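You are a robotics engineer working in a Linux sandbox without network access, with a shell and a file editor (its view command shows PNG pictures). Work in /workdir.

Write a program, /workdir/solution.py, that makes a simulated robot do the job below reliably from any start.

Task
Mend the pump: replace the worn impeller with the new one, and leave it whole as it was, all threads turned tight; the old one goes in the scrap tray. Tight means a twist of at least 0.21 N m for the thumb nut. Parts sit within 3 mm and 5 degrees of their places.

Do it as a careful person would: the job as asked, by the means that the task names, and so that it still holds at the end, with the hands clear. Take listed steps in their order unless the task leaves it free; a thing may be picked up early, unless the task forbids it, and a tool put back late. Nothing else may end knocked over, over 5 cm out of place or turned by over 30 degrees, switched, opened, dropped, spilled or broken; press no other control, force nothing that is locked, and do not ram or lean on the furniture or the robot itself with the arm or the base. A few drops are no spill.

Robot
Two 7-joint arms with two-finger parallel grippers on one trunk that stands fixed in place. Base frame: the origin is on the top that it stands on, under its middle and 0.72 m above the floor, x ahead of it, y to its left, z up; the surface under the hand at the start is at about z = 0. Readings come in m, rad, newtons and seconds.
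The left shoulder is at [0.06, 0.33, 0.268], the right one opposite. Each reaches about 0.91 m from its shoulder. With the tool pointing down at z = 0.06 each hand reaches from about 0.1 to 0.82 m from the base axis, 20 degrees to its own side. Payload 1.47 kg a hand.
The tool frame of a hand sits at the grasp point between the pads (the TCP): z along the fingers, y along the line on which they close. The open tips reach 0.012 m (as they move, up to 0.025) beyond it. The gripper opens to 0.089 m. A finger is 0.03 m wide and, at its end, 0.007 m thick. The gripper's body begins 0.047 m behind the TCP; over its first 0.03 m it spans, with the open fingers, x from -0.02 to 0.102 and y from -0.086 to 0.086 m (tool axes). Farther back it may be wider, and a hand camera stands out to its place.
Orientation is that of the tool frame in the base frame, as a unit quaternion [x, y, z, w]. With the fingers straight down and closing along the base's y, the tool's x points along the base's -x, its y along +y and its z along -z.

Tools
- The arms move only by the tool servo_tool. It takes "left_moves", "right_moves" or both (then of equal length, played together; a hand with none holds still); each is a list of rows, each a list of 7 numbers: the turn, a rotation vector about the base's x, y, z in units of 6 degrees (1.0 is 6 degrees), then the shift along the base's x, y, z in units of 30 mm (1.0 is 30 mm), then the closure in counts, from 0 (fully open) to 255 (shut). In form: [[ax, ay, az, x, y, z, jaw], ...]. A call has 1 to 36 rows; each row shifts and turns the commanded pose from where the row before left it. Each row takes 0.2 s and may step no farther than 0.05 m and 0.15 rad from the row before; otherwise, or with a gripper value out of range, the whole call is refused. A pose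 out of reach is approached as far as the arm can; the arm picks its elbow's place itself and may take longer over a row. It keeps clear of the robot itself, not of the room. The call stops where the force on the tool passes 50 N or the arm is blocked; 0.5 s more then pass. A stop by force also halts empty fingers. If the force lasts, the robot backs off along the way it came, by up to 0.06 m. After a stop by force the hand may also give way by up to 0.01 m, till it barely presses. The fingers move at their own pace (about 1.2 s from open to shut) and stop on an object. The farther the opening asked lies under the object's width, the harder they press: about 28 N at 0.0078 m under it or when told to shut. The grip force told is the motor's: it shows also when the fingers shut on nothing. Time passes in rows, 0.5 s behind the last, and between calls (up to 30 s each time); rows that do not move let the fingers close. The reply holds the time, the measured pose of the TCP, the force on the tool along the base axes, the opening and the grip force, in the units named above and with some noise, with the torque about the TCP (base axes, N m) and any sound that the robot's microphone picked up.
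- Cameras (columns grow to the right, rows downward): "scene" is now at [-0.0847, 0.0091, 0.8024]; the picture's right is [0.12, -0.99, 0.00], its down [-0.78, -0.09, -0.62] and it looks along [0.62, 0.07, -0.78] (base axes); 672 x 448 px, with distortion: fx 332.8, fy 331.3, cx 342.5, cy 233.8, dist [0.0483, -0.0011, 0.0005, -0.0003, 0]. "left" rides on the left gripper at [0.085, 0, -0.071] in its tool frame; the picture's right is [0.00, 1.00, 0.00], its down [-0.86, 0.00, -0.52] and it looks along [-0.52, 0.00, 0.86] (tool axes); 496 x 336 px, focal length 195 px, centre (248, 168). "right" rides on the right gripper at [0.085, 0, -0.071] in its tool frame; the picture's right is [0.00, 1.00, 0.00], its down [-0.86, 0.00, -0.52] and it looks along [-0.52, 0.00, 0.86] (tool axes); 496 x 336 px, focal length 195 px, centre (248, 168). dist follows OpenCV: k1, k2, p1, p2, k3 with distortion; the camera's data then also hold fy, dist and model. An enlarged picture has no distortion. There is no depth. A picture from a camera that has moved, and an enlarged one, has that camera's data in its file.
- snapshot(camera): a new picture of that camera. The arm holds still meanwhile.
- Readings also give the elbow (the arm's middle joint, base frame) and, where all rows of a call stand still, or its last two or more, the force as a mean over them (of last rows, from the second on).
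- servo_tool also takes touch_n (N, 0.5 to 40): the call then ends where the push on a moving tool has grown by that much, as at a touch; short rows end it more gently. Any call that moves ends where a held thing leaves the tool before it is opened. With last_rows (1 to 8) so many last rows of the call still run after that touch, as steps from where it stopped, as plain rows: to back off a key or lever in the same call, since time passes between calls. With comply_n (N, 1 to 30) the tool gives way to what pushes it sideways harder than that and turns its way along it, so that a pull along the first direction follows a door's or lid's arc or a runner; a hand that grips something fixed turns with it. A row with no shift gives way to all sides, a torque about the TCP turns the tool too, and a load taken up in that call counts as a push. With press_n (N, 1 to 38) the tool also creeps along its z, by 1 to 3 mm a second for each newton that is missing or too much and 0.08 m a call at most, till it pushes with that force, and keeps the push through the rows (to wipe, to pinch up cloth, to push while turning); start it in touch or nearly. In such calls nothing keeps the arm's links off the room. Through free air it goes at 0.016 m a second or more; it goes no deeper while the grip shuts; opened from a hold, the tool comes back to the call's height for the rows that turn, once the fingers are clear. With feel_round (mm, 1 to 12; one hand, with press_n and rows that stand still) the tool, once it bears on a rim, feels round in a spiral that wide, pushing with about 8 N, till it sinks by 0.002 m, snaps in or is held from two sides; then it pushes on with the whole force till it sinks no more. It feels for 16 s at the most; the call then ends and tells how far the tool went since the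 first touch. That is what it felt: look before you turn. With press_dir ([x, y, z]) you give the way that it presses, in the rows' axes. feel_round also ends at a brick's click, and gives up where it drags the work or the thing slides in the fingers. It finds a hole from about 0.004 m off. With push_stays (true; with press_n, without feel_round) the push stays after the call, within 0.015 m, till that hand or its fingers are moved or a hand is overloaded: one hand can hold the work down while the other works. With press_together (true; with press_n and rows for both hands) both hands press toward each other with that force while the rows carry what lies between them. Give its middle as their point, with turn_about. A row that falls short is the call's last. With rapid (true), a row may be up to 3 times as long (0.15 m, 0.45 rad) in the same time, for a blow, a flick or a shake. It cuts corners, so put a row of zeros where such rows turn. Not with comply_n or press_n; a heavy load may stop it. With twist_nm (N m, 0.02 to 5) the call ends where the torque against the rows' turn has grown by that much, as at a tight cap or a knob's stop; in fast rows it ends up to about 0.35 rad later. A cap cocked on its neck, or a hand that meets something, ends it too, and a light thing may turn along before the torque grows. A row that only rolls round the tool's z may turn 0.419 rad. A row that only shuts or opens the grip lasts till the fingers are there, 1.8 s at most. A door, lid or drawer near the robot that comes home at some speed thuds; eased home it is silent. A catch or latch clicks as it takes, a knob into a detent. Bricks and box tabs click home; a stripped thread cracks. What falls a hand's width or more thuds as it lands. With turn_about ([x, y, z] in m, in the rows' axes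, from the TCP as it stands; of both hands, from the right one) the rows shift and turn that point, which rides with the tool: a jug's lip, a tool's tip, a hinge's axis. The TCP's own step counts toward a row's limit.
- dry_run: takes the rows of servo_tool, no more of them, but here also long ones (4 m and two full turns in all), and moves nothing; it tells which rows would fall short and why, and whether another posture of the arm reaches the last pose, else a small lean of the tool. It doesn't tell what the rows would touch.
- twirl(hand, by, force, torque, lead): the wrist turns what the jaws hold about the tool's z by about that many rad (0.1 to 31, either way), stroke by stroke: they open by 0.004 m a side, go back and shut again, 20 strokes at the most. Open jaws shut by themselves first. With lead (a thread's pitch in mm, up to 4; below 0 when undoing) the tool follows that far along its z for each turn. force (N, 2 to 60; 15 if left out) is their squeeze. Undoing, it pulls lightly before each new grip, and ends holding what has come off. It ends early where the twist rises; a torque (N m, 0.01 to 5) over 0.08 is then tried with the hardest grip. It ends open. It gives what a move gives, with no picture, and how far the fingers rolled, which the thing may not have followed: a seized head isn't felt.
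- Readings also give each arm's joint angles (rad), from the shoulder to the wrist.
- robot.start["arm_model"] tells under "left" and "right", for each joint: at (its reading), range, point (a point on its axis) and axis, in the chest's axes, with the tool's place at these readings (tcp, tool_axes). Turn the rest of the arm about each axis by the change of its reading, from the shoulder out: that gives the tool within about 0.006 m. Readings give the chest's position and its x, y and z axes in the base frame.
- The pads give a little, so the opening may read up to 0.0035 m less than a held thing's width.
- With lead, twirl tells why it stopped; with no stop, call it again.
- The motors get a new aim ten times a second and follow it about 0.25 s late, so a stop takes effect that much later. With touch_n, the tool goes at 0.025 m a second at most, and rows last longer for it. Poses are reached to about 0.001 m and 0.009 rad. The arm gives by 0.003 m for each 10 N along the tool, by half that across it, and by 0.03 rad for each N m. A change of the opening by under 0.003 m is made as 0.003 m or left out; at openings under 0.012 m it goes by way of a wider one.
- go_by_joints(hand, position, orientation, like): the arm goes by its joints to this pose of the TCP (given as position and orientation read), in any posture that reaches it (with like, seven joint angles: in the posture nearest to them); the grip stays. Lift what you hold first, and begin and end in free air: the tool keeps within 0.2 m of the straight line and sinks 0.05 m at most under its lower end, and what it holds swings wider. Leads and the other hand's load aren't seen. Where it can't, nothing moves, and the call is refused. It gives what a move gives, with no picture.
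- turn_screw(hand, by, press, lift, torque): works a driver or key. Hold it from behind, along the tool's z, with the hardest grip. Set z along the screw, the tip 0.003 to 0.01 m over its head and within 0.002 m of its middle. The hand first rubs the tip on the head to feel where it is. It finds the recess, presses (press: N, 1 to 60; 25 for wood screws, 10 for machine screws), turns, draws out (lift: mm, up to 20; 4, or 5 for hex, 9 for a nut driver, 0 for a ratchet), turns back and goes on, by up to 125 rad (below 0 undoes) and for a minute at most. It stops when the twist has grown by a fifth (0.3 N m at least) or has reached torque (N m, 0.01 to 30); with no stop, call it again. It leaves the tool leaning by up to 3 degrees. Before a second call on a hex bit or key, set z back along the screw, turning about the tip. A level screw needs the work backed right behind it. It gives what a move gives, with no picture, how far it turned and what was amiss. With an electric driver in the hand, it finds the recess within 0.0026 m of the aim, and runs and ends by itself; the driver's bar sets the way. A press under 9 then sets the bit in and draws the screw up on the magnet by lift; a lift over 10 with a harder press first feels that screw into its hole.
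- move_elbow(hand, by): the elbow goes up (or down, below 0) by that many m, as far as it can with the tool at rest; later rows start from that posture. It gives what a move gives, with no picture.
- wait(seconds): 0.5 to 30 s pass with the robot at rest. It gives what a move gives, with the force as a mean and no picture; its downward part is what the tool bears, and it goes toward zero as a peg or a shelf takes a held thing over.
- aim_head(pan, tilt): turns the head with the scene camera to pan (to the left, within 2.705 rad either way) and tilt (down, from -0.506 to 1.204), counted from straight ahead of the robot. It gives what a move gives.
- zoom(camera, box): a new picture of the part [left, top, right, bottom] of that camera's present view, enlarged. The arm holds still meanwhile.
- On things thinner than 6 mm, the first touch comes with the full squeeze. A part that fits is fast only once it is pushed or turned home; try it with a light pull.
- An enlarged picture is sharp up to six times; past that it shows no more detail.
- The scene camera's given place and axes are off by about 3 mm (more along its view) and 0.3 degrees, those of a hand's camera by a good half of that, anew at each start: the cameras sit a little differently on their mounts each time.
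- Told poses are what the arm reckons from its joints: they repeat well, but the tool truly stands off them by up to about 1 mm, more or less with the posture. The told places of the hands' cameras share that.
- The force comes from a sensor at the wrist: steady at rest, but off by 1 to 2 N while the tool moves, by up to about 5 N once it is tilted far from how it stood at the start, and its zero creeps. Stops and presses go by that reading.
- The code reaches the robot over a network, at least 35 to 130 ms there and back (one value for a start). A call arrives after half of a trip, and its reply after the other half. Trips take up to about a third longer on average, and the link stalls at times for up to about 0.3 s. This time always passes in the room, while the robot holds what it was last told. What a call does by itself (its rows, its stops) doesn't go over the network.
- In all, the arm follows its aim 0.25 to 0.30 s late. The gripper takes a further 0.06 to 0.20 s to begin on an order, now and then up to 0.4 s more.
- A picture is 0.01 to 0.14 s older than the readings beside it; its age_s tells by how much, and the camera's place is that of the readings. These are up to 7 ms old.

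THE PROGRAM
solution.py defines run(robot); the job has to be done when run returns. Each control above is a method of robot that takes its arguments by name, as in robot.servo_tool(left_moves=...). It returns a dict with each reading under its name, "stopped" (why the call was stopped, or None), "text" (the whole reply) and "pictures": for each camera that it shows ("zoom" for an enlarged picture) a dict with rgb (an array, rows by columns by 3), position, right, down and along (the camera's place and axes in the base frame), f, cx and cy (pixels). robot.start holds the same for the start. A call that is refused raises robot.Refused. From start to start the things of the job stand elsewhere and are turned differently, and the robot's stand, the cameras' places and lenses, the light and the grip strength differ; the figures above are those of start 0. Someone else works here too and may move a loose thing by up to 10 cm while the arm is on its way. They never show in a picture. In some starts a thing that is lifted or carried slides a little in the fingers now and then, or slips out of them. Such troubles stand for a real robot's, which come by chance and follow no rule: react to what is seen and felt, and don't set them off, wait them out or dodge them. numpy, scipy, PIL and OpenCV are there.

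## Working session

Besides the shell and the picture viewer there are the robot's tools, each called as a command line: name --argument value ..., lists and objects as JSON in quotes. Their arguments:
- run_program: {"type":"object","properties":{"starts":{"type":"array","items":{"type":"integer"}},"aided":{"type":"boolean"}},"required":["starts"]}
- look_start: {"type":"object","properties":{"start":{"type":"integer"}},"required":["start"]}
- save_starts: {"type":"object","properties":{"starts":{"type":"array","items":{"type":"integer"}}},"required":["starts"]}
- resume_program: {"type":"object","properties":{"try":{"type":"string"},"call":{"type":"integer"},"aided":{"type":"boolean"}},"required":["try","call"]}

Start 0 reads:
time: 0.0
left_position: [0.4062, 0.2218, 0.2907]
left_orientation: [0.0, 1.0, 0.0, 0.001]
left_contact_force: [-0.1, -0.1, -0.1]
left_moment: [0.01, -0.02, 0.0]
left_gripper_width: 0.0888
left_grip_force: 0.1
left_joint angles: [1.431, -0.688, -0.857, 2.218, -0.506, 1.433, -2.363]
left_elbow: [0.0771, 0.493, 0.5161]
right_position: [0.3817, -0.0883, 0.3815]
right_orientation: [0.0, 1.0, 0.0, 0.001]
right_contact_force: [-0.2, -0.1, -0.3]
right_moment: [0.01, -0.03, 0.0]
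right_gripper_width: 0.0888
right_grip_force: 0.1
right_joint angles: [0.787, -0.243, -0.12, 1.854, -0.03, 1.529, -2.47]
right_elbow: [0.0499, -0.3489, 0.5651]
chest position: [-0.0001, -0.0001, 0.2679]
chest axes: [[1.0, -0.0004, 0.0], [0.0004, 1.0, 0.0], [0.0, 0.0, 1.0]]
head pan, tilt: [0.12, 0.895]
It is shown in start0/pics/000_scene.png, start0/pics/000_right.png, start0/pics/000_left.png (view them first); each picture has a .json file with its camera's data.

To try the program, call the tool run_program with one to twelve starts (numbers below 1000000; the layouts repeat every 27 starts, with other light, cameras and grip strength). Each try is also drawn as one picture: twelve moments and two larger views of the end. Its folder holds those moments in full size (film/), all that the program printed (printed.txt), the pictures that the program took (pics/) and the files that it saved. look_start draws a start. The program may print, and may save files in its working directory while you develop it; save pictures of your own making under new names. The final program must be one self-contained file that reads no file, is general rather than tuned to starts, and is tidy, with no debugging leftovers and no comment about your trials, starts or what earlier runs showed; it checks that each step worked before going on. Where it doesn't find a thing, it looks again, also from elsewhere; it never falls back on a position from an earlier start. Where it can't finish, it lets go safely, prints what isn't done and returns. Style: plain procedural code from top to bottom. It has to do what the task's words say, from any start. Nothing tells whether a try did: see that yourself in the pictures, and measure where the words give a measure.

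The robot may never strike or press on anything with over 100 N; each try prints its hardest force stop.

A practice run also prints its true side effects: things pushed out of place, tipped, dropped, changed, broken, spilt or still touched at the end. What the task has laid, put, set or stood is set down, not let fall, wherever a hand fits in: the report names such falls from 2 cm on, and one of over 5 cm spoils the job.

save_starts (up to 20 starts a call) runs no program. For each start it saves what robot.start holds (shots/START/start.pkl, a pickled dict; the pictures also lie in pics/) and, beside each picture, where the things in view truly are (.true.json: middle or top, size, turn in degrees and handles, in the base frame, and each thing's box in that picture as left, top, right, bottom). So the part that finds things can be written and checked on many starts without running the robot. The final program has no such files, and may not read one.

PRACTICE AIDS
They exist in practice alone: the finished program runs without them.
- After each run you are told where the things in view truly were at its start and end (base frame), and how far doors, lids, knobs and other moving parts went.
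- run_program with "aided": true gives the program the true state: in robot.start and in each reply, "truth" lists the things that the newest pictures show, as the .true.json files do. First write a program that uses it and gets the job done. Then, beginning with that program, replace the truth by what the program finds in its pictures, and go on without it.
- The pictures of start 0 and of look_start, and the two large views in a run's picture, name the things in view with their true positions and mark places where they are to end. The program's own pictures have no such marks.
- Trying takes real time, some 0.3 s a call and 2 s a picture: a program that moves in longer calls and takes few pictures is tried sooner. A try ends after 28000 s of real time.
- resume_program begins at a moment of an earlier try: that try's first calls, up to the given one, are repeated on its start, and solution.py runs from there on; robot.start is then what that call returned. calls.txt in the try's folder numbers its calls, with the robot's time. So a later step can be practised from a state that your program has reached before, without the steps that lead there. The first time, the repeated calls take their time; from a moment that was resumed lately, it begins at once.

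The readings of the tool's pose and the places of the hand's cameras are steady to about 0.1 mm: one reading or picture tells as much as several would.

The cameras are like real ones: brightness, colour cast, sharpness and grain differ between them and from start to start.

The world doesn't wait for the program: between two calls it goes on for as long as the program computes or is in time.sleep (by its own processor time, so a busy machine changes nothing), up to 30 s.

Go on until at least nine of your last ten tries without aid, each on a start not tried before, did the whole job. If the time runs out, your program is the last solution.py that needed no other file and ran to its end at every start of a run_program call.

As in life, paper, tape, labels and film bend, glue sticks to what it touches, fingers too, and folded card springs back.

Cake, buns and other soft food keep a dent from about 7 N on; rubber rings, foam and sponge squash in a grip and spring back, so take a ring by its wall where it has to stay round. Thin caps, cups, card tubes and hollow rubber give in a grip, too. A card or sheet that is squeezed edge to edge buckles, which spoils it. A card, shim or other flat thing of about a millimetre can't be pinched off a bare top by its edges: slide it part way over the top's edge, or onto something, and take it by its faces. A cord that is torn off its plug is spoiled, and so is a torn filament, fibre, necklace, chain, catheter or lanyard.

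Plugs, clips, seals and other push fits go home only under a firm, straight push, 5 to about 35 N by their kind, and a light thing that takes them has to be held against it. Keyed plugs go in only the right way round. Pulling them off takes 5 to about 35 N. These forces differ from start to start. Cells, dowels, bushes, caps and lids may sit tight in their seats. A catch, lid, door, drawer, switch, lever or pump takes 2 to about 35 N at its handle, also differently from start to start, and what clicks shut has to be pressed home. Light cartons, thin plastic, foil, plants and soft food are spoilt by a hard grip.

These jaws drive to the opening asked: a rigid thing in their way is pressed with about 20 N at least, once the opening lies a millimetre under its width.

```bash
cd /workdir; ls -laR . | head -50; cat start0/pics/*.json; nproc; python3 -V; pip list 2>/dev/null
```

```text
.:
total 16
drwxr-xr-x  4 agent agent 4096 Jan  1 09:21 .
drwxr-xr-x 22 root  root  4096 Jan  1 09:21 ..
drwxr-xr-x  2 agent agent 4096 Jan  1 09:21 pics
drwxr-xr-x  3 agent agent 4096 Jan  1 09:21 start0

./pics:
total 8
drwxr-xr-x 2 agent agent 4096 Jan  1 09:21 .
drwxr-xr-x 4 agent agent 4096 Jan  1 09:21 ..

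./start0:
total 12
drwxr-xr-x 3 agent agent 4096 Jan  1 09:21 .
drwxr-xr-x 4 agent agent 4096 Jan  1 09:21 ..
drwxr-xr-x 2 agent agent 4096 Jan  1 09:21 pics

./start0/pics:
total 836
drwxr-xr-x 2 agent agent   4096 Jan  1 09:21 .
drwxr-xr-x 3 agent agent   4096 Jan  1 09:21 ..
-rw-r--r-- 1 agent agent    195 Jan  1  1970 000_left.json
-rw-r--r-- 1 agent agent 245121 Jan  1  1970 000_left.png
-rw-r--r-- 1 agent agent    196 Jan  1  1970 000_right.json
-rw-r--r-- 1 agent agent 241053 Jan  1  1970 000_right.png
-rw-r--r-- 1 agent agent    278 Jan  1  1970 000_scene.json
-rw-r--r-- 1 agent agent 346136 Jan  1  1970 000_scene.png
{"position": [0.3203, 0.2213, 0.362], "right": [-0.0001, 1.0, 0.0007], "down": [0.8544, -0.0002, 0.5196], "along": [0.5196, 0.0008, -0.8544], "f": 194.6, "cx": 248.0, "cy": 168.0, "age_s": 0.016}{"position": [0.2966, -0.089, 0.4509], "right": [0.0006, 1.0, 0.0002], "down": [0.8548, -0.0005, 0.5189], "along": [0.5189, -0.0001, -0.8548], "f": 194.6, "cx": 248.0, "cy": 168.0, "age_s": 0.043}{"position": [-0.0847, 0.0091, 0.8024], "right": [0.1192, -0.9929, 0.0], "down": [-0.7751, -0.0931, -0.6249], "along": [0.6205, 0.0745, -0.7807], "f": 332.8, "cx": 342.5, "cy": 233.8, "fy": 331.3, "dist": [0.0483, -0.0011, 0.0005, -0.0003, 0], "model": "radial", "age_s": 0.043}2
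Python 3.13.15
```

View /workdir/start0/pics/000_scene.png

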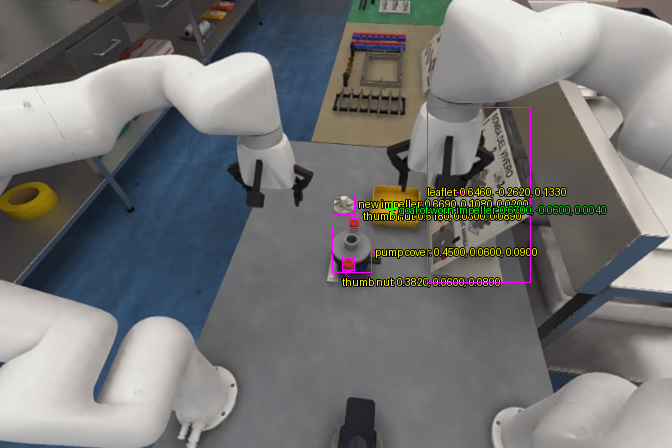

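View /workdir/start0/pics/000_right.png

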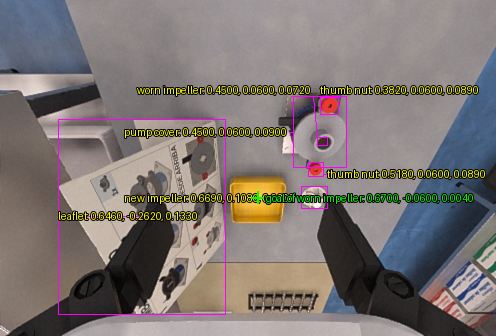

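View /workdir/start0/pics/000_left.png

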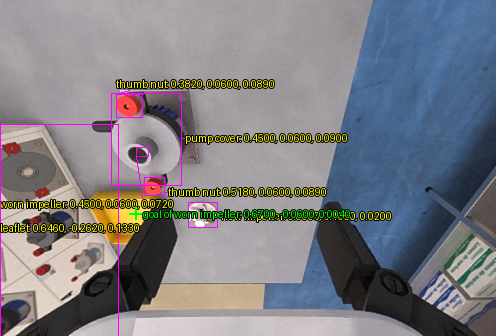

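save_starts --starts '[0,1,2,3,4,5,6,7,8,9,10,11,12,13]'

```text
shots/0: start.pkl, pics/000_scene.true.json, pics/000_right.true.json, pics/000_left.true.json
shots/1: start.pkl, pics/000_scene.true.json, pics/000_right.true.json, pics/000_left.true.json
shots/2: start.pkl, pics/000_scene.true.json, pics/000_right.true.json, pics/000_left.true.json
shots/3: start.pkl, pics/000_scene.true.json, pics/000_right.true.json, pics/000_left.true.json
shots/4: start.pkl, pics/000_scene.true.json, pics/000_right.true.json, pics/000_left.true.json
shots/5: start.pkl, pics/000_scene.true.json, pics/000_right.true.json, pics/000_left.true.json
shots/6: start.pkl, pics/000_scene.true.json, pics/000_right.true.json, pics/000_left.true.json
shots/7: start.pkl, pics/000_scene.true.json, pics/000_right.true.json, pics/000_left.true.json
shots/8: start.pkl, pics/000_scene.true.json, pics/000_right.true.json, pics/000_left.true.json
shots/9: start.pkl, pics/000_scene.true.json, pics/000_right.true.json, pics/000_left.true.json
shots/10: start.pkl, pics/000_scene.true.json, pics/000_right.true.json, pics/000_left.true.json
shots/11: start.pkl, pics/000_scene.true.json, pics/000_right.true.json, pics/000_left.true.json
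shots/12: start.pkl, pics/000_scene.true.json, pics/000_right.true.json, pics/000_left.true.json
shots/13: start.pkl, pics/000_scene.true.json, pics/000_right.true.json, pics/000_left.true.json
```

```bash
cd /workdir; ls -R shots | head -30; cat shots/0/pics/*true.json; python3 -c "
import pickle
d=pickle.load(open('shots/0/start.pkl','rb'))
for k,v in d.items():
    if k!='pictures': print(k,':',v)
for k,v in d['pictures'].items():
    print(k,{a:(b if a!='rgb' else b.shape) for a,b in v.items()})
"; python3 -c "import cv2,scipy,numpy;print(cv2.__version__,scipy.__version__,numpy.__version__)"; python3 -c "import matplotlib"
```

```text
shots:
0
1
10
11
12
13
2
3
4
5
6
7
8
9

shots/0:
pics
start.pkl

shots/0/pics:
000_left.json
000_left.png
000_left.true.json
000_right.json
000_right.png
000_right.true.json
000_scene.json
000_scene.png
000_scene.true.json
{"time_s": 0.0, "things": [{"name": "new impeller", "centre": [0.669, 0.108, 0.02], "size": [0.072, 0.072, 0.04], "yaw": -52.0, "tilt": 0, "foot_top_z": [0.0, 0.04], "box": [188, 202, 217, 227]}, {"name": "pump cover", "centre": [0.45, 0.06, 0.09], "size": [0.162, 0.106, 0.036], "yaw": 180.0, "tilt": 0, "foot_top_z": [0.072, 0.108], "box": [111, 93, 181, 185]}, {"name": "thumb nut", "centre": [0.518, 0.06, 0.089], "size": [0.028, 0.028, 0.018], "yaw": 180.0, "tilt": 0, "foot_top_z": [0.08, 0.098], "box": [144, 177, 164, 195]}, {"name": "thumb nut", "centre": [0.382, 0.06, 0.089], "size": [0.028, 0.028, 0.018], "yaw": 180.0, "tilt": 0, "foot_top_z": [0.08, 0.098], "box": [116, 94, 142, 117]}, {"name": "worn impeller", "centre": [0.45, 0.06, 0.072], "size": [0.072, 0.072, 0.04], "yaw": 180.0, "tilt": 0, "foot_top_z": [0.052, 0.092], "box": [136, 147, 148, 156]}, {"name": "scrap", "top": [0.67, -0.06, 0.004], "size": [0.136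, 0.136], "yaw": 180.0}, {"name": "leaflet", "centre": [0.646, -0.262, 0.133], "size": [0.42, 0.193, 0.265], "yaw": 180.0, "tilt": 0, "foot_top_z": [0.0, 0.265], "box": [0, 124, 118, 336]}]}{"time_s": 0.0, "things": [{"name": "new impeller", "centre": [0.669, 0.108, 0.02], "size": [0.072, 0.072, 0.04], "yaw": -52.0, "tilt": 0, "foot_top_z": [0.0, 0.04], "box": [301, 186, 327, 208]}, {"name": "pump cover", "centre": [0.45, 0.06, 0.09], "size": [0.162, 0.106, 0.036], "yaw": 180.0, "tilt": 0, "foot_top_z": [0.072, 0.108], "box": [293, 96, 346, 167]}, {"name": "thumb nut", "centre": [0.518, 0.06, 0.089], "size": [0.028, 0.028, 0.018], "yaw": 180.0, "tilt": 0, "foot_top_z": [0.08, 0.098], "box": [308, 162, 323, 176]}, {"name": "thumb nut", "centre": [0.382, 0.06, 0.089], "size": [0.028, 0.028, 0.018], "yaw": 180.0, "tilt": 0, "foot_top_z": [0.08, 0.098], "box": [320, 97, 338, 114]}, {"name": "worn impeller", "centre": [0.45, 0.06, 0.072], "size": [0.072, 0.072, 0.04], "yaw": 180.0, "tilt": 0, "foot_top_z": [0.052, 0.092], "box": [317, 137, 327, 145]}, {"name": "scrap", "top": [0.67, -0.06, 0.004], "size": [0.136, 0.136], "yaw": 180.0}, {"name": "leaflet", "centre": [0.646, -0.262, 0.133], "size": [0.42, 0.193, 0.265], "yaw": 180.0, "tilt": 0, "foot_top_z": [0.0, 0.265], "box": [58, 119, 225, 314]}]}{"time_s": 0.0, "things": [{"name": "new impeller", "centre": [0.669, 0.108, 0.02], "size": [0.072, 0.072, 0.04], "yaw": -52.0, "tilt": 0, "foot_top_z": [0.0, 0.04], "box": [333, 195, 354, 214]}, {"name": "pump cover", "centre": [0.45, 0.06, 0.09], "size": [0.162, 0.106, 0.036], "yaw": 180.0, "tilt": 0, "foot_top_z": [0.072, 0.108], "box": [332, 227, 371, 272]}, {"name": "thumb nut", "centre": [0.518, 0.06, 0.089], "size": [0.028, 0.028, 0.018], "yaw": 180.0, "tilt": 0, "foot_top_z":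 [0.08, 0.098], "box": [349, 218, 359, 229]}, {"name": "thumb nut", "centre": [0.382, 0.06, 0.089], "size": [0.028, 0.028, 0.018], "yaw": 180.0, "tilt": 0, "foot_top_z": [0.08, 0.098], "box": [342, 258, 354, 270]}, {"name": "worn impeller", "centre": [0.45, 0.06, 0.072], "size": [0.072, 0.072, 0.04], "yaw": 180.0, "tilt": 0, "foot_top_z": [0.052, 0.092]}, {"name": "scrap", "top": [0.67, -0.06, 0.004], "size": [0.136, 0.136], "yaw": 180.0}, {"name": "leaflet", "centre": [0.646, -0.262, 0.133], "size": [0.42, 0.193, 0.265], "yaw": 180.0, "tilt": 0, "foot_top_z": [0.0, 0.265], "box": [427, 107, 530, 282]}]}stopped : None
text : time: 0.0
left_position: [0.4062, 0.2218, 0.2907]
left_orientation: [0.0, 1.0, 0.0, 0.001]
left_contact_force: [-0.1, -0.1, -0.1]
left_moment: [0.01, -0.02, 0.0]
left_gripper_width: 0.0888
left_grip_force: 0.1
left_joint angles: [1.431, -0.688, -0.857, 2.218, -0.506, 1.433, -2.363]
left_elbow: [0.0771, 0.493, 0.5161]
right_position: [0.3817, -0.0883, 0.3815]
right_orientation: [0.0, 1.0, 0.0, 0.001]
right_contact_force: [-0.2, -0.1, -0.3]
right_moment: [0.01, -0.03, 0.0]
right_gripper_width: 0.0888
right_grip_force: 0.1
right_joint angles: [0.787, -0.243, -0.12, 1.854, -0.03, 1.529, -2.47]
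right_elbow: [0.0499, -0.3489, 0.5651]
chest position: [-0.0001, -0.0001, 0.2679]
chest axes: [[1.0, -0.0004, 0.0], [0.0004, 1.0, 0.0], [0.0, 0.0, 1.0]]
head pan, tilt: [0.12, 0.895]
time : 0.0
left_position : [0.4062, 0.2218, 0.2907]
left_orientation : [0.0, 1.0, 0.0, 0.001]
left_contact_force : [-0.1, -0.1, -0.1]
left_moment : [0.01, -0.02, 0.0]
left_gripper_width : 0.0888
left_grip_force : 0.1
left_joint angles : [1.431, -0.688, -0.857, 2.218, -0.506, 1.433, -2.363]
left_elbow : [0.0771, 0.493, 0.5161]
right_position : [0.3817, -0.0883, 0.3815]
right_orientation : [0.0, 1.0, 0.0, 0.001]
right_contact_force : [-0.2, -0.1, -0.3]
right_moment : [0.01, -0.03, 0.0]
right_gripper_width : 0.0888
right_grip_force : 0.1
right_joint angles : [0.787, -0.243, -0.12, 1.854, -0.03, 1.529, -2.47]
right_elbow : [0.0499, -0.3489, 0.5651]
chest position : [-0.0001, -0.0001, 0.2679]
chest axes : [[1.0, -0.0004, 0.0], [0.0004, 1.0, 0.0], [0.0, 0.0, 1.0]]
head pan, tilt : [0.12, 0.895]
arm_model : {'left': {'at': [1.43169, -0.68679, -0.85643, 2.21884, -0.50615, 1.43344, -2.36265], 'range': [[-3.05433, 3.05433], [-2.02458, 2.05949], [-3.05433, 3.05433], [-0.05236, 3.15905], [-3.05433, 3.05433], [-1.65806, 3.10669], [-3.05433, 3.05433]], 'point': [[0.06, 0.33, 0.0], [0.06, 0.33, 0.0], [0.0342, 0.514, 0.2266], [0.0772, 0.4932, 0.2484], [0.3517, 0.2752, 0.2692], [0.3517, 0.2752, 0.2692], [0.4061, 0.2218, 0.1723]], 'axis': [[0.0, 0.0, -1.0], [0.9903, 0.1387, 0.0], [0.0879, -0.628, -0.7732], [0.5678, 0.6694, -0.4791], [-0.7057, 0.6955, 0.1355], [0.7021, 0.7121, 0.0014], [-0.002, 0.0, 1.0]], 'slides': [False, False, False, False, False, False, False], 'tcp': [0.4063, 0.2218, 0.0225], 'tool_axes': [[-1.0, -0.0006, -0.002], [-0.0006, 1.0, 0.0], [0.002, 0.0, -1.0]]}, 'right': {'at': [0.78749, -0.24278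, -0.12008, 1.85302, -0.03002, 1.52908, -2.46929], 'range': [[-3.05433, 3.05433], [-2.02458, 2.05949], [-3.05433, 3.05433], [-0.05236, 3.15905], [-3.05433, 3.05433], [-1.65806, 3.10669], [-3.05433, 3.05433]], 'point': [[0.06, -0.33, 0.0], [0.06, -0.33, 0.0], [0.0103, -0.3799, 0.2844], [0.0505, -0.3485, 0.297], [0.3222, -0.1352, 0.3603], [0.3222, -0.1352, 0.3603], [0.3817, -0.088, 0.2633]], 'axis': [[0.0, 0.0, 1.0], [-0.7085, 0.7057, 0.0], [-0.1696, -0.1703, 0.9707], [-0.6213, 0.783, 0.0288], [0.7819, 0.622, -0.0412], [-0.6226, 0.7826, -0.0012], [0.0011, -0.0007, -1.0]], 'slides': [False, False, False, False, False, False, False], 'tcp': [0.3819, -0.0881, 0.1135], 'tool_axes': [[-1.0, 0.0003, -0.0011], [0.0003, 1.0, -0.0007], [0.0011, -0.0007, -1.0]]}}
scene {'position': array([-0.0847,  0.0091,  0.8024]), 'right': array([ 0.1192, -0.9929,  0.    ]), 'down': array([-0.7751, -0.0931, -0.6249]), 'along': array([ 0.6205,  0.0745, -0.7807]), 'f': 332.8, 'cx': 342.5, 'cy': 233.8, 'fy': 331.3, 'dist': array([ 0.0483, -0.0011,  0.0005, -0.0003,  0.    ]), 'model': 'radial', 'age_s': 0.043, 'rgb': (448, 672, 3)}
right {'position': array([ 0.2966, -0.089 ,  0.4509]), 'right': array([6.e-04, 1.e+00, 2.e-04]), 'down': array([ 8.548e-01, -5.000e-04,  5.189e-01]), 'along': array([ 5.189e-01, -1.000e-04, -8.548e-01]), 'f': 194.6, 'cx': 248.0, 'cy': 168.0, 'age_s': 0.043, 'rgb': (336, 496, 3)}
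left {'position': array([0.3203, 0.2213, 0.362 ]), 'right': array([-1.e-04,  1.e+00,  7.e-04]), 'down': array([ 8.544e-01, -2.000e-04,  5.196e-01]), 'along': array([ 5.196e-01,  8.000e-04, -8.544e-01]), 'f': 194.6, 'cx': 248.0, 'cy': 168.0, 'age_s': 0.016, 'rgb': (336, 496, 3)}
4.12.0 1.16.1 2.3.5Traceback (most recent call last):
  File "<string>", line 1, in <module>
    import matplotlib
ModuleNotFoundError: No module named 'matplotlib'
```

save_starts --starts '[14,15,16,17,18,19,20,21,22,23,24,25,26]'

```text
shots/14: start.pkl, pics/000_scene.true.json, pics/000_right.true.json, pics/000_left.true.json
shots/15: start.pkl, pics/000_scene.true.json, pics/000_right.true.json, pics/000_left.true.json
shots/16: start.pkl, pics/000_scene.true.json, pics/000_right.true.json, pics/000_left.true.json
shots/17: start.pkl, pics/000_scene.true.json, pics/000_right.true.json, pics/000_left.true.json
shots/18: start.pkl, pics/000_scene.true.json, pics/000_right.true.json, pics/000_left.true.json
shots/19: start.pkl, pics/000_scene.true.json, pics/000_right.true.json, pics/000_left.true.json
shots/20: start.pkl, pics/000_scene.true.json, pics/000_right.true.json, pics/000_left.true.json
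shots/21: start.pkl, pics/000_scene.true.json, pics/000_right.true.json, pics/000_left.true.json
shots/22: start.pkl, pics/000_scene.true.json, pics/000_right.true.json, pics/000_left.true.json
shots/23: start.pkl, pics/000_scene.true.json, pics/000_right.true.json, pics/000_left.true.json
shots/24: start.pkl, pics/000_scene.true.json, pics/000_right.true.json, pics/000_left.true.json
shots/25: start.pkl, pics/000_scene.true.json, pics/000_right.true.json, pics/000_left.true.json
shots/26: start.pkl, pics/000_scene.true.json, pics/000_right.true.json, pics/000_left.true.json
```

```bash
cd /workdir; mkdir -p dev; cat > dev/list.py <<'E'
import json,pickle,glob,sys
for s in range(27):
    th={}
    L=[]
    for c in ['scene','left','right']:
        for t in json.load(open(f'shots/{s}/pics/000_{c}.true.json'))['things']:
            k=(t['name'],tuple(t.get('centre',t.get('top'))))
            if k not in th: th[k]=t
    d=pickle.load(open(f'shots/{s}/start.pkl','rb'))
    print(s,'L',d['left_position'],d['left_orientation'],'R',d['right_position'],d['head pan, tilt'], d['chest position'])
    for k in sorted(th):
        t=th[k]; print('    ',k[0],k[1],t['size'],t['yaw'],t.get('tilt'))
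E
python3 dev/list.py
python3 - <<'E'
import cv2,numpy as np
ims=[cv2.imread(f'/workdir/shots/{s}/pics/000_scene.png') for s in range(27)]
for i,im in enumerate(ims): cv2.putText(im,str(i),(10,30),0,1,(0,255,0),2)
for k in range(3):
    cv2.imwrite(f'/workdir/dev/m{k}.png',np.vstack([np.hstack(ims[k*9+r*3:k*9+r*3+3]) for r in range(3)]))
E
```

```text
0 L [0.4062, 0.2218, 0.2907] [0.0, 1.0, 0.0, 0.001] R [0.3817, -0.0883, 0.3815] [0.12, 0.895] [-0.0001, -0.0001, 0.2679]
     leaflet (0.646, -0.262, 0.133) [0.42, 0.193, 0.265] 180.0 0
     new impeller (0.669, 0.108, 0.02) [0.072, 0.072, 0.04] -52.0 0
     pump cover (0.45, 0.06, 0.09) [0.162, 0.106, 0.036] 180.0 0
     scrap (0.67, -0.06, 0.004) [0.136, 0.136] 180.0 None
     thumb nut (0.382, 0.06, 0.089) [0.028, 0.028, 0.018] 180.0 0
     thumb nut (0.518, 0.06, 0.089) [0.028, 0.028, 0.018] 180.0 0
     worn impeller (0.45, 0.06, 0.072) [0.072, 0.072, 0.04] 180.0 0
1 L [0.3682, 0.1335, 0.3243] [0.001, 1.0, 0.0, 0.0] R [0.4397, -0.1449, 0.2905] [-0.084, 0.923] [-0.0002, -0.0, 0.268]
     leaflet (0.604, -0.283, 0.133) [0.42, 0.193, 0.265] -176.0 0
     new impeller (0.393, -0.075, 0.02) [0.072, 0.072, 0.04] 152.0 0
     pump cover (0.45, 0.06, 0.09) [0.162, 0.106, 0.036] -180.0 0
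     scrap (0.67, -0.06, 0.004) [0.136, 0.136] -180.0 None
     scrap tray (0.67, -0.06, 0.018) [0.15, 0.15, 0.035] -180.0 0
     thumb nut (0.382, 0.06, 0.089) [0.028, 0.028, 0.018] -180.0 0
     thumb nut (0.518, 0.06, 0.089) [0.028, 0.028, 0.018] -180.0 0
     worn impeller (0.45, 0.06, 0.072) [0.072, 0.072, 0.04] -180.0 0
2 L [0.397, 0.407, 0.2972] [0.0, 1.0, 0.0, 0.0] R [0.3913, 0.0213, 0.3679] [0.112, 1.122] [0.0002, 0.0001, 0.268]
     leaflet (0.553, 0.134, 0.133) [0.42, 0.193, 0.265] -100.0 0
     new impeller (0.09, 0.17, 0.02) [0.072, 0.072, 0.04] 156.0 0
     pump cover (0.24, 0.05, 0.09) [0.162, 0.106, 0.036] -90.0 0
     scrap (0.297, 0.228, 0.004) [0.136, 0.136] 166.0 None
     scrap tray (0.297, 0.228, 0.018) [0.15, 0.15, 0.035] 166.0 0
     thumb nut (0.24, -0.018, 0.089) [0.028, 0.028, 0.018] -90.0 0
     thumb nut (0.24, 0.118, 0.089) [0.028, 0.028, 0.018] -90.0 0
     worn impeller (0.24, 0.05, 0.072) [0.072, 0.072, 0.04] -90.0 0
3 L [0.4015, 0.2301, 0.2922] [0.0, 1.0, 0.001, 0.001] R [0.3818, -0.0863, 0.3569] [0.223, 0.901] [-0.0, -0.0, 0.2679]
     leaflet (0.633, -0.195, 0.133) [0.42, 0.193, 0.265] -163.0 0
     new impeller (0.401, 0.046, 0.02) [0.072, 0.072, 0.04] -165.0 0
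     pump cover (0.55, 0.06, 0.09) [0.162, 0.106, 0.036] -180.0 0
     scrap (0.788, 0.086, 0.004) [0.136, 0.136] 164.0 None
     thumb nut (0.482, 0.06, 0.089) [0.028, 0.028, 0.018] -180.0 0
     thumb nut (0.618, 0.06, 0.089) [0.028, 0.028, 0.018] -180.0 0
4 L [0.3459, 0.3742, 0.3486] [0.0, 1.0, 0.0, 0.0] R [0.3897, 0.0398, 0.348] [0.595, 0.974] [-0.0, 0.0001, 0.268]
     leaflet (0.617, 0.105, 0.133) [0.42, 0.193, 0.265] -136.0 0
     new impeller (0.389, 0.39, 0.02) [0.072, 0.072, 0.04] -81.0 0
     pump cover (0.311, 0.255, 0.09) [0.162, 0.106, 0.036] -135.0 0
     scrap (0.552, 0.325, 0.004) [0.136, 0.136] -135.0 None
     scrap tray (0.552, 0.325, 0.018) [0.15, 0.15, 0.035] -135.0 0
     thumb nut (0.263, 0.206, 0.089) [0.028, 0.028, 0.018] -135.0 0
     thumb nut (0.359, 0.303, 0.089) [0.028, 0.028, 0.018] -135.0 0
     worn impeller (0.311, 0.255, 0.072) [0.072, 0.072, 0.04] -135.0 0
5 L [0.3884, -0.051, 0.3293] [0.0, 1.0, 0.0, 0.001] R [0.4123, -0.4956, 0.3869] [-0.377, 0.894] [0.0001, -0.0001, 0.2678]
     leaflet (0.321, -0.537, 0.133) [0.42, 0.193, 0.265] 135.0 0
     new impeller (0.686, -0.243, 0.02) [0.072, 0.072, 0.04] -163.0 0
     pump cover (0.396, -0.17, 0.09) [0.162, 0.106, 0.036] 135.0 0
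     scrap (0.467, -0.41, 0.004) [0.136, 0.136] 135.0 None
     scrap tray (0.467, -0.41, 0.018) [0.15, 0.15, 0.035] 135.0 0
     thumb nut (0.348, -0.122, 0.089) [0.028, 0.028, 0.018] 135.0 0
     thumb nut (0.444, -0.218, 0.089) [0.028, 0.028, 0.018] 135.0 0
     worn impeller (0.396, -0.17, 0.072) [0.072, 0.072, 0.04] 135.0 0
6 L [0.4142, 0.2054, 0.2956] [0.001, 1.0, 0.001, 0.001] R [0.3818, -0.0886, 0.3548] [0.03, 0.81] [0.0001, 0.0, 0.268]
     leaflet (0.649, -0.278, 0.133) [0.42, 0.193, 0.265] -179.0 0
     new impeller (0.703, 0.09, 0.02) [0.072, 0.072, 0.04] -43.0 0
     pump cover (0.55, 0.06, 0.09) [0.162, 0.106, 0.036] 180.0 0
     scrap (0.77, -0.06, 0.004) [0.136, 0.136] 180.0 None
     thumb nut (0.482, 0.06, 0.089) [0.028, 0.028, 0.018] 180.0 0
     thumb nut (0.618, 0.06, 0.089) [0.028, 0.028, 0.018] 180.0 0
7 L [0.1863, 0.7101, 0.3371] [0.0, 1.0, 0.0, 0.0] R [0.389, 0.0457, 0.3091] [0.953, 1.065] [0.0, -0.0, 0.2681]
     leaflet (0.673, 0.137, 0.133) [0.42, 0.193, 0.265] -129.0 0
     new impeller (0.18, 0.316, 0.02) [0.072, 0.072, 0.04] -55.0 0
     pump cover (0.311, 0.255, 0.09) [0.162, 0.106, 0.036] -135.0 0
     scrap (0.472, 0.368, 0.004) [0.136, 0.136] 89.0 None
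     scrap tray (0.472, 0.368, 0.018) [0.15, 0.15, 0.035] 89.0 0
     thumb nut (0.263, 0.207, 0.089) [0.028, 0.028, 0.018] -135.0 0
     thumb nut (0.359, 0.303, 0.089) [0.028, 0.028, 0.018] -135.0 0
     worn impeller (0.311, 0.255, 0.072) [0.072, 0.072, 0.04] -135.0 0
8 L [0.3606, 0.1525, 0.3898] [0.0, 1.0, 0.0, 0.0] R [0.3685, -0.1318, 0.3744] [0.122, 0.916] [0.0001, 0.0002, 0.2681]
     leaflet (0.586, -0.284, 0.133) [0.42, 0.193, 0.265] 179.0 0
     new impeller (0.564, 0.085, 0.02) [0.072, 0.072, 0.04] 78.0 0
     pump cover (0.45, 0.06, 0.09) [0.162, 0.106, 0.036] 180.0 0
     scrap (0.67, -0.06, 0.004) [0.136, 0.136] 180.0 None
     thumb nut (0.382, 0.06, 0.089) [0.028, 0.028, 0.018] 180.0 0
     thumb nut (0.518, 0.06, 0.089) [0.028, 0.028, 0.018] 180.0 0
     worn impeller (0.45, 0.06, 0.072) [0.072, 0.072, 0.04] 180.0 0
9 L [0.3829, 0.2599, 0.3105] [0.001, 1.0, 0.0, 0.0] R [0.388, -0.0529, 0.3275] [0.037, 0.902] [-0.0001, -0.0, 0.268]
     leaflet (0.696, -0.217, 0.133) [0.42, 0.193, 0.265] -180.0 0
     new impeller (0.449, 0.201, 0.02) [0.072, 0.072, 0.04] -109.0 0
     pump cover (0.45, 0.06, 0.09) [0.162, 0.106, 0.036] 180.0 0
     scrap (0.675, 0.078, 0.004) [0.136, 0.136] -145.0 None
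     scrap tray (0.675, 0.078, 0.018) [0.15, 0.15, 0.035] -145.0 0
     thumb nut (0.382, 0.06, 0.089) [0.028, 0.028, 0.018] 180.0 0
     thumb nut (0.518, 0.06, 0.089) [0.028, 0.028, 0.018] 180.0 0
     worn impeller (0.45, 0.06, 0.072) [0.072, 0.072, 0.04] 180.0 0
10 L [0.3545, 0.1662, 0.3658] [0.0, 1.0, -0.001, 0.0] R [0.4479, -0.1169, 0.2889] [-0.003, 0.819] [-0.0001, -0.0001, 0.2679]
     leaflet (0.663, -0.273, 0.133) [0.42, 0.193, 0.265] 179.0 0
     new impeller (0.752, 0.2, 0.02) [0.072, 0.072, 0.04] -113.0 0
     pump cover (0.55, 0.06, 0.09) [0.162, 0.106, 0.036] -180.0 0
     scrap (0.77, -0.06, 0.004) [0.136, 0.136] -180.0 None
     scrap tray (0.77, -0.06, 0.018) [0.15, 0.15, 0.035] -180.0 0
     thumb nut (0.482, 0.06, 0.089) [0.028, 0.028, 0.018] -180.0 0
     thumb nut (0.618, 0.06, 0.089) [0.028, 0.028, 0.018] -180.0 0
11 L [0.3898, 0.2491, 0.2962] [-0.001, 1.0, -0.001, -0.001] R [0.3894, -0.0425, 0.3304] [0.215, 1.093] [-0.0002, 0.0001, 0.2679]
     leaflet (0.496, 0.067, 0.133) [0.42, 0.193, 0.265] -90.0 0
     new impeller (0.1, 0.108, 0.02) [0.072, 0.072, 0.04] 75.0 0
     pump cover (0.19, 0.0, 0.09) [0.162, 0.106, 0.036] -90.0 0
     scrap (0.263, 0.18, 0.004) [0.136, 0.136] 33.0 None
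     scrap tray (0.263, 0.18, 0.018) [0.15, 0.15, 0.035] 33.0 0
     thumb nut (0.19, -0.068, 0.089) [0.028, 0.028, 0.018] -90.0 0
     thumb nut (0.19, 0.068, 0.089) [0.028, 0.028, 0.018] -90.0 0
     worn impeller (0.19, 0.0, 0.072) [0.072, 0.072, 0.04] -90.0 0
12 L [0.3522, 0.1712, 0.3383] [0.001, 1.0, -0.001, 0.0] R [0.3701, -0.1278, 0.3675] [-0.005, 0.895] [-0.0001, -0.0001, 0.268]
     leaflet (0.626, -0.265, 0.133) [0.42, 0.193, 0.265] -179.0 0
     new impeller (0.648, 0.181, 0.02) [0.072, 0.072, 0.04] -134.0 0
     pump cover (0.45, 0.06, 0.09) [0.162, 0.106, 0.036] 180.0 0
     scrap (0.67, -0.06, 0.004) [0.136, 0.136] 180.0 None
     thumb nut (0.382, 0.06, 0.089) [0.028, 0.028, 0.018] 180.0 0
     thumb nut (0.518, 0.06, 0.089) [0.028, 0.028, 0.018] 180.0 0
     worn impeller (0.45, 0.06, 0.072) [0.072, 0.072, 0.04] 180.0 0
13 L [0.3468, 0.3065, 0.3355] [0.0, 1.0, 0.0, 0.001] R [0.4626, 0.0024, 0.3742] [0.18, 1.187] [-0.0, 0.0001, 0.268]
     leaflet (0.521, 0.112, 0.133) [0.42, 0.193, 0.265] -87.0 0
     new impeller (0.064, 0.126, 0.02) [0.072, 0.072, 0.04] 90.0 0
     pump cover (0.24, 0.05, 0.09) [0.162, 0.106, 0.036] -90.0 0
     scrap (0.306, 0.207, 0.004) [0.136, 0.136] -92.0 None
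     scrap tray (0.306, 0.207, 0.018) [0.15, 0.15, 0.035] -92.0 0
     thumb nut (0.24, -0.018, 0.089) [0.028, 0.028, 0.018] -90.0 0
     thumb nut (0.24, 0.118, 0.089) [0.028, 0.028, 0.018] -90.0 0
     worn impeller (0.24, 0.05, 0.072) [0.072, 0.072, 0.04] -90.0 0
14 L [0.39, -0.0351, 0.321] [0.0, 1.0, 0.0, 0.0] R [0.3243, -0.4176, 0.379] [-0.494, 0.976] [-0.0, -0.0002, 0.268]
     leaflet (0.199, -0.649, 0.133) [0.42, 0.193, 0.265] 131.0 0
     new impeller (0.496, -0.266, 0.02) [0.072, 0.072, 0.04] -161.0 0
     pump cover (0.29, -0.276, 0.09) [0.162, 0.106, 0.036] 135.0 0
     scrap (0.361, -0.516, 0.004) [0.136, 0.136] 135.0 None
     scrap tray (0.361, -0.516, 0.018) [0.15, 0.15, 0.035] 135.0 0
     thumb nut (0.242, -0.228, 0.089) [0.028, 0.028, 0.018] 135.0 0
     thumb nut (0.338, -0.324, 0.089) [0.028, 0.028, 0.018] 135.0 0
     worn impeller (0.29, -0.276, 0.072) [0.072, 0.072, 0.04] 135.0 0
15 L [0.4628, -0.0085, 0.3599] [-0.001, 1.0, 0.0, 0.0] R [0.3698, -0.523, 0.3089] [-0.826, 1.021] [0.0, -0.0001, 0.2682]
     leaflet (0.271, -0.59, 0.133) [0.42, 0.193, 0.265] 140.0 0
     new impeller (0.603, -0.256, 0.02) [0.072, 0.072, 0.04] -64.0 0
     pump cover (0.361, -0.205, 0.09) [0.162, 0.106, 0.036] 135.0 0
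     scrap (0.431, -0.445, 0.004) [0.136, 0.136] 135.0 None
     scrap tray (0.431, -0.445, 0.018) [0.15, 0.15, 0.035] 135.0 0
     thumb nut (0.313, -0.157, 0.089) [0.028, 0.028, 0.018] 135.0 0
     thumb nut (0.409, -0.253, 0.089) [0.028, 0.028, 0.018] 135.0 0
     worn impeller (0.361, -0.205, 0.072) [0.072, 0.072, 0.04] 135.0 0
16 L [0.3989, 0.2349, 0.3357] [-0.001, 1.0, 0.0, 0.0] R [0.3852, -0.0701, 0.3651] [0.15, 0.97] [0.0002, 0.0001, 0.2679]
     leaflet (0.571, -0.28, 0.133) [0.42, 0.193, 0.265] -175.0 0
     new impeller (0.345, 0.191, 0.02) [0.072, 0.072, 0.04] -59.0 0
     pump cover (0.35, 0.06, 0.09) [0.162, 0.106, 0.036] 180.0 0
     scrap (0.57, -0.06, 0.004) [0.136, 0.136] 180.0 None
     scrap tray (0.57, -0.06, 0.018) [0.15, 0.15, 0.035] 180.0 0
     thumb nut (0.282, 0.06, 0.089) [0.028, 0.028, 0.018] 180.0 0
     thumb nut (0.418, 0.06, 0.089) [0.028, 0.028, 0.018] 180.0 0
     worn impeller (0.35, 0.06, 0.072) [0.072, 0.072, 0.04] 180.0 0
17 L [0.4041, 0.2251, 0.3244] [0.001, 1.0, 0.0, 0.001] R [0.3764, -0.108, 0.323] [0.0, 0.988] [-0.0001, 0.0002, 0.2679]
     leaflet (0.56, -0.288, 0.133) [0.42, 0.193, 0.265] -176.0 0
     new impeller (0.315, -0.102, 0.02) [0.072, 0.072, 0.04] 174.0 0
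     pump cover (0.35, 0.06, 0.09) [0.162, 0.106, 0.036] 180.0 0
     scrap (0.57, -0.06, 0.004) [0.136, 0.136] 180.0 None
     scrap tray (0.57, -0.06, 0.018) [0.15, 0.15, 0.035] 180.0 0
     thumb nut (0.282, 0.06, 0.089) [0.028, 0.028, 0.018] 180.0 0
     thumb nut (0.418, 0.06, 0.089) [0.028, 0.028, 0.018] 180.0 0
     worn impeller (0.35, 0.06, 0.072) [0.072, 0.072, 0.04] 180.0 0
18 L [0.3615, 0.1499, 0.3832] [0.0, 1.0, 0.0, 0.0] R [0.3589, -0.1558, 0.338] [0.024, 0.894] [0.0001, 0.0, 0.2681]
     leaflet (0.637, -0.287, 0.133) [0.42, 0.193, 0.265] -178.0 0
     new impeller (0.637, 0.093, 0.02) [0.072, 0.072, 0.04] -25.0 0
     pump cover (0.45, 0.06, 0.09) [0.162, 0.106, 0.036] 180.0 0
     scrap (0.67, -0.06, 0.004) [0.136, 0.136] 180.0 None
     thumb nut (0.382, 0.06, 0.089) [0.028, 0.028, 0.018] 180.0 0
     thumb nut (0.518, 0.06, 0.089) [0.028, 0.028, 0.018] 180.0 0
     worn impeller (0.45, 0.06, 0.072) [0.072, 0.072, 0.04] 180.0 0
19 L [0.3495, 0.1771, 0.3421] [0.0, 1.0, 0.0, 0.0] R [0.3668, -0.1375, 0.3094] [0.052, 0.834] [0.0001, -0.0001, 0.2681]
     leaflet (0.632, -0.218, 0.133) [0.42, 0.193, 0.265] -179.0 0
     new impeller (0.55, 0.165, 0.02) [0.072, 0.072, 0.04] -124.0 0
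     pump cover (0.55, 0.06, 0.09) [0.162, 0.106, 0.036] -180.0 0
     scrap (0.751, 0.001, 0.004) [0.136, 0.136] 161.0 None
     thumb nut (0.482, 0.06, 0.089) [0.028, 0.028, 0.018] -180.0 0
     thumb nut (0.618, 0.06, 0.089) [0.028, 0.028, 0.018] -180.0 0
20 L [0.3343, 0.2044, 0.3738] [0.0, 1.0, 0.0, 0.0] R [0.3815, -0.0891, 0.3111] [0.162, 1.121] [-0.0001, 0.0001, 0.2681]
     leaflet (0.522, 0.169, 0.133) [0.42, 0.193, 0.265] -89.0 0
     new impeller (0.096, 0.097, 0.02) [0.072, 0.072, 0.04] -85.0 0
     pump cover (0.19, 0.0, 0.09) [0.162, 0.106, 0.036] -90.0 0
     scrap (0.266, 0.172, 0.004) [0.136, 0.136] -41.0 None
     scrap tray (0.266, 0.172, 0.018) [0.15, 0.15, 0.035] -41.0 0
     thumb nut (0.19, -0.068, 0.089) [0.028, 0.028, 0.018] -90.0 0
     thumb nut (0.19, 0.068, 0.089) [0.028, 0.028, 0.018] -90.0 0
     worn impeller (0.19, 0.0, 0.072) [0.072, 0.072, 0.04] -90.0 0
21 L [0.4052, 0.2236, 0.3129] [0.001, 1.0, 0.0, 0.0] R [0.3681, -0.1323, 0.3449] [-0.002, 0.878] [-0.0002, -0.0001, 0.2679]
     leaflet (0.684, -0.266, 0.133) [0.42, 0.193, 0.265] 176.0 0
     new impeller (0.431, 0.082, 0.02) [0.072, 0.072, 0.04] 108.0 0
     pump cover (0.55, 0.06, 0.09) [0.162, 0.106, 0.036] 180.0 0
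     scrap (0.77, -0.06, 0.004) [0.136, 0.136] 180.0 None
     thumb nut (0.482, 0.06, 0.089) [0.028, 0.028, 0.018] 180.0 0
     thumb nut (0.618, 0.06, 0.089) [0.028, 0.028, 0.018] 180.0 0
22 L [0.349, 0.1769, 0.3689] [0.0, 1.0, 0.0, 0.0] R [0.378, -0.1038, 0.3736] [0.232, 0.874] [0.0001, -0.0, 0.268]
     new impeller (0.575, 0.288, 0.02) [0.072, 0.072, 0.04] 80.0 0
     pump cover (0.5, 0.06, 0.09) [0.162, 0.106, 0.036] -180.0 0
     scrap (0.687, 0.021, 0.004) [0.136, 0.136] 42.0 None
     thumb nut (0.432, 0.06, 0.089) [0.028, 0.028, 0.018] -180.0 0
     thumb nut (0.568, 0.06, 0.089) [0.028, 0.028, 0.018] -180.0 0
     worn impeller (0.5, 0.06, 0.072) [0.072, 0.072, 0.04] -180.0 0
23 L [0.3831, 0.2596, 0.3852] [0.0, 1.0, 0.0, 0.0] R [0.3812, -0.0904, 0.3192] [0.066, 0.817] [0.0001, -0.0001, 0.268]
     leaflet (0.639, -0.273, 0.133) [0.42, 0.193, 0.265] 174.0 0
     new impeller (0.632, 0.173, 0.02) [0.072, 0.072, 0.04] 13.0 0
     pump cover (0.55, 0.06, 0.09) [0.162, 0.106, 0.036] 180.0 0
     scrap (0.766, 0.008, 0.004) [0.136, 0.136] -83.0 None
     thumb nut (0.482, 0.06, 0.089) [0.028, 0.028, 0.018] 180.0 0
     thumb nut (0.618, 0.06, 0.089) [0.028, 0.028, 0.018] 180.0 0
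24 L [0.3862, 0.5114, 0.2983] [0.0, 1.0, 0.0, 0.0] R [0.3884, 0.0453, 0.325] [0.524, 0.998] [-0.0001, -0.0, 0.2679]
     leaflet (0.505, 0.085, 0.133) [0.42, 0.193, 0.265] -135.0 0
     new impeller (0.262, 0.405, 0.02) [0.072, 0.072, 0.04] -11.0 0
     pump cover (0.24, 0.255, 0.09) [0.162, 0.106, 0.036] -135.0 0
     scrap (0.481, 0.325, 0.004) [0.136, 0.136] -135.0 None
     scrap tray (0.481, 0.325, 0.018) [0.15, 0.15, 0.035] -135.0 0
     thumb nut (0.192, 0.207, 0.089) [0.028, 0.028, 0.018] -135.0 0
     thumb nut (0.288, 0.303, 0.089) [0.028, 0.028, 0.018] -135.0 0
     worn impeller (0.24, 0.255, 0.072) [0.072, 0.072, 0.04] -135.0 0
25 L [0.3558, 0.1629, 0.3528] [0.001, 1.0, 0.0, 0.0] R [0.3648, -0.143, 0.3644] [0.44, 0.801] [0.0, -0.0001, 0.2679]
     leaflet (0.592, -0.288, 0.133) [0.42, 0.193, 0.265] -179.0 0
     new impeller (0.481, 0.227, 0.02) [0.072, 0.072, 0.04] -94.0 0
     pump cover (0.5, 0.06, 0.09) [0.162, 0.106, 0.036] 180.0 0
     scrap (0.72, -0.06, 0.004) [0.136, 0.136] 180.0 None
     thumb nut (0.432, 0.06, 0.089) [0.028, 0.028, 0.018] 180.0 0
     thumb nut (0.568, 0.06, 0.089) [0.028, 0.028, 0.018] 180.0 0
     worn impeller (0.5, 0.06, 0.072) [0.072, 0.072, 0.04] 180.0 0
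26 L [0.3398, 0.1944, 0.3873] [0.001, 1.0, 0.0, 0.0] R [0.3728, -0.1188, 0.3494] [0.136, 0.89] [0.0001, 0.0001, 0.2679]
     leaflet (0.576, -0.291, 0.133) [0.42, 0.193, 0.265] 178.0 0
     new impeller (0.502, 0.228, 0.02) [0.072, 0.072, 0.04] 25.0 0
     pump cover (0.45, 0.06, 0.09) [0.162, 0.106, 0.036] 180.0 0
     scrap (0.67, -0.06, 0.004) [0.136, 0.136] 180.0 None
     thumb nut (0.382, 0.06, 0.089) [0.028, 0.028, 0.018] 180.0 0
     thumb nut (0.518, 0.06, 0.089) [0.028, 0.028, 0.018] 180.0 0
     worn impeller (0.45, 0.06, 0.072) [0.072, 0.072, 0.04] 180.0 0
```

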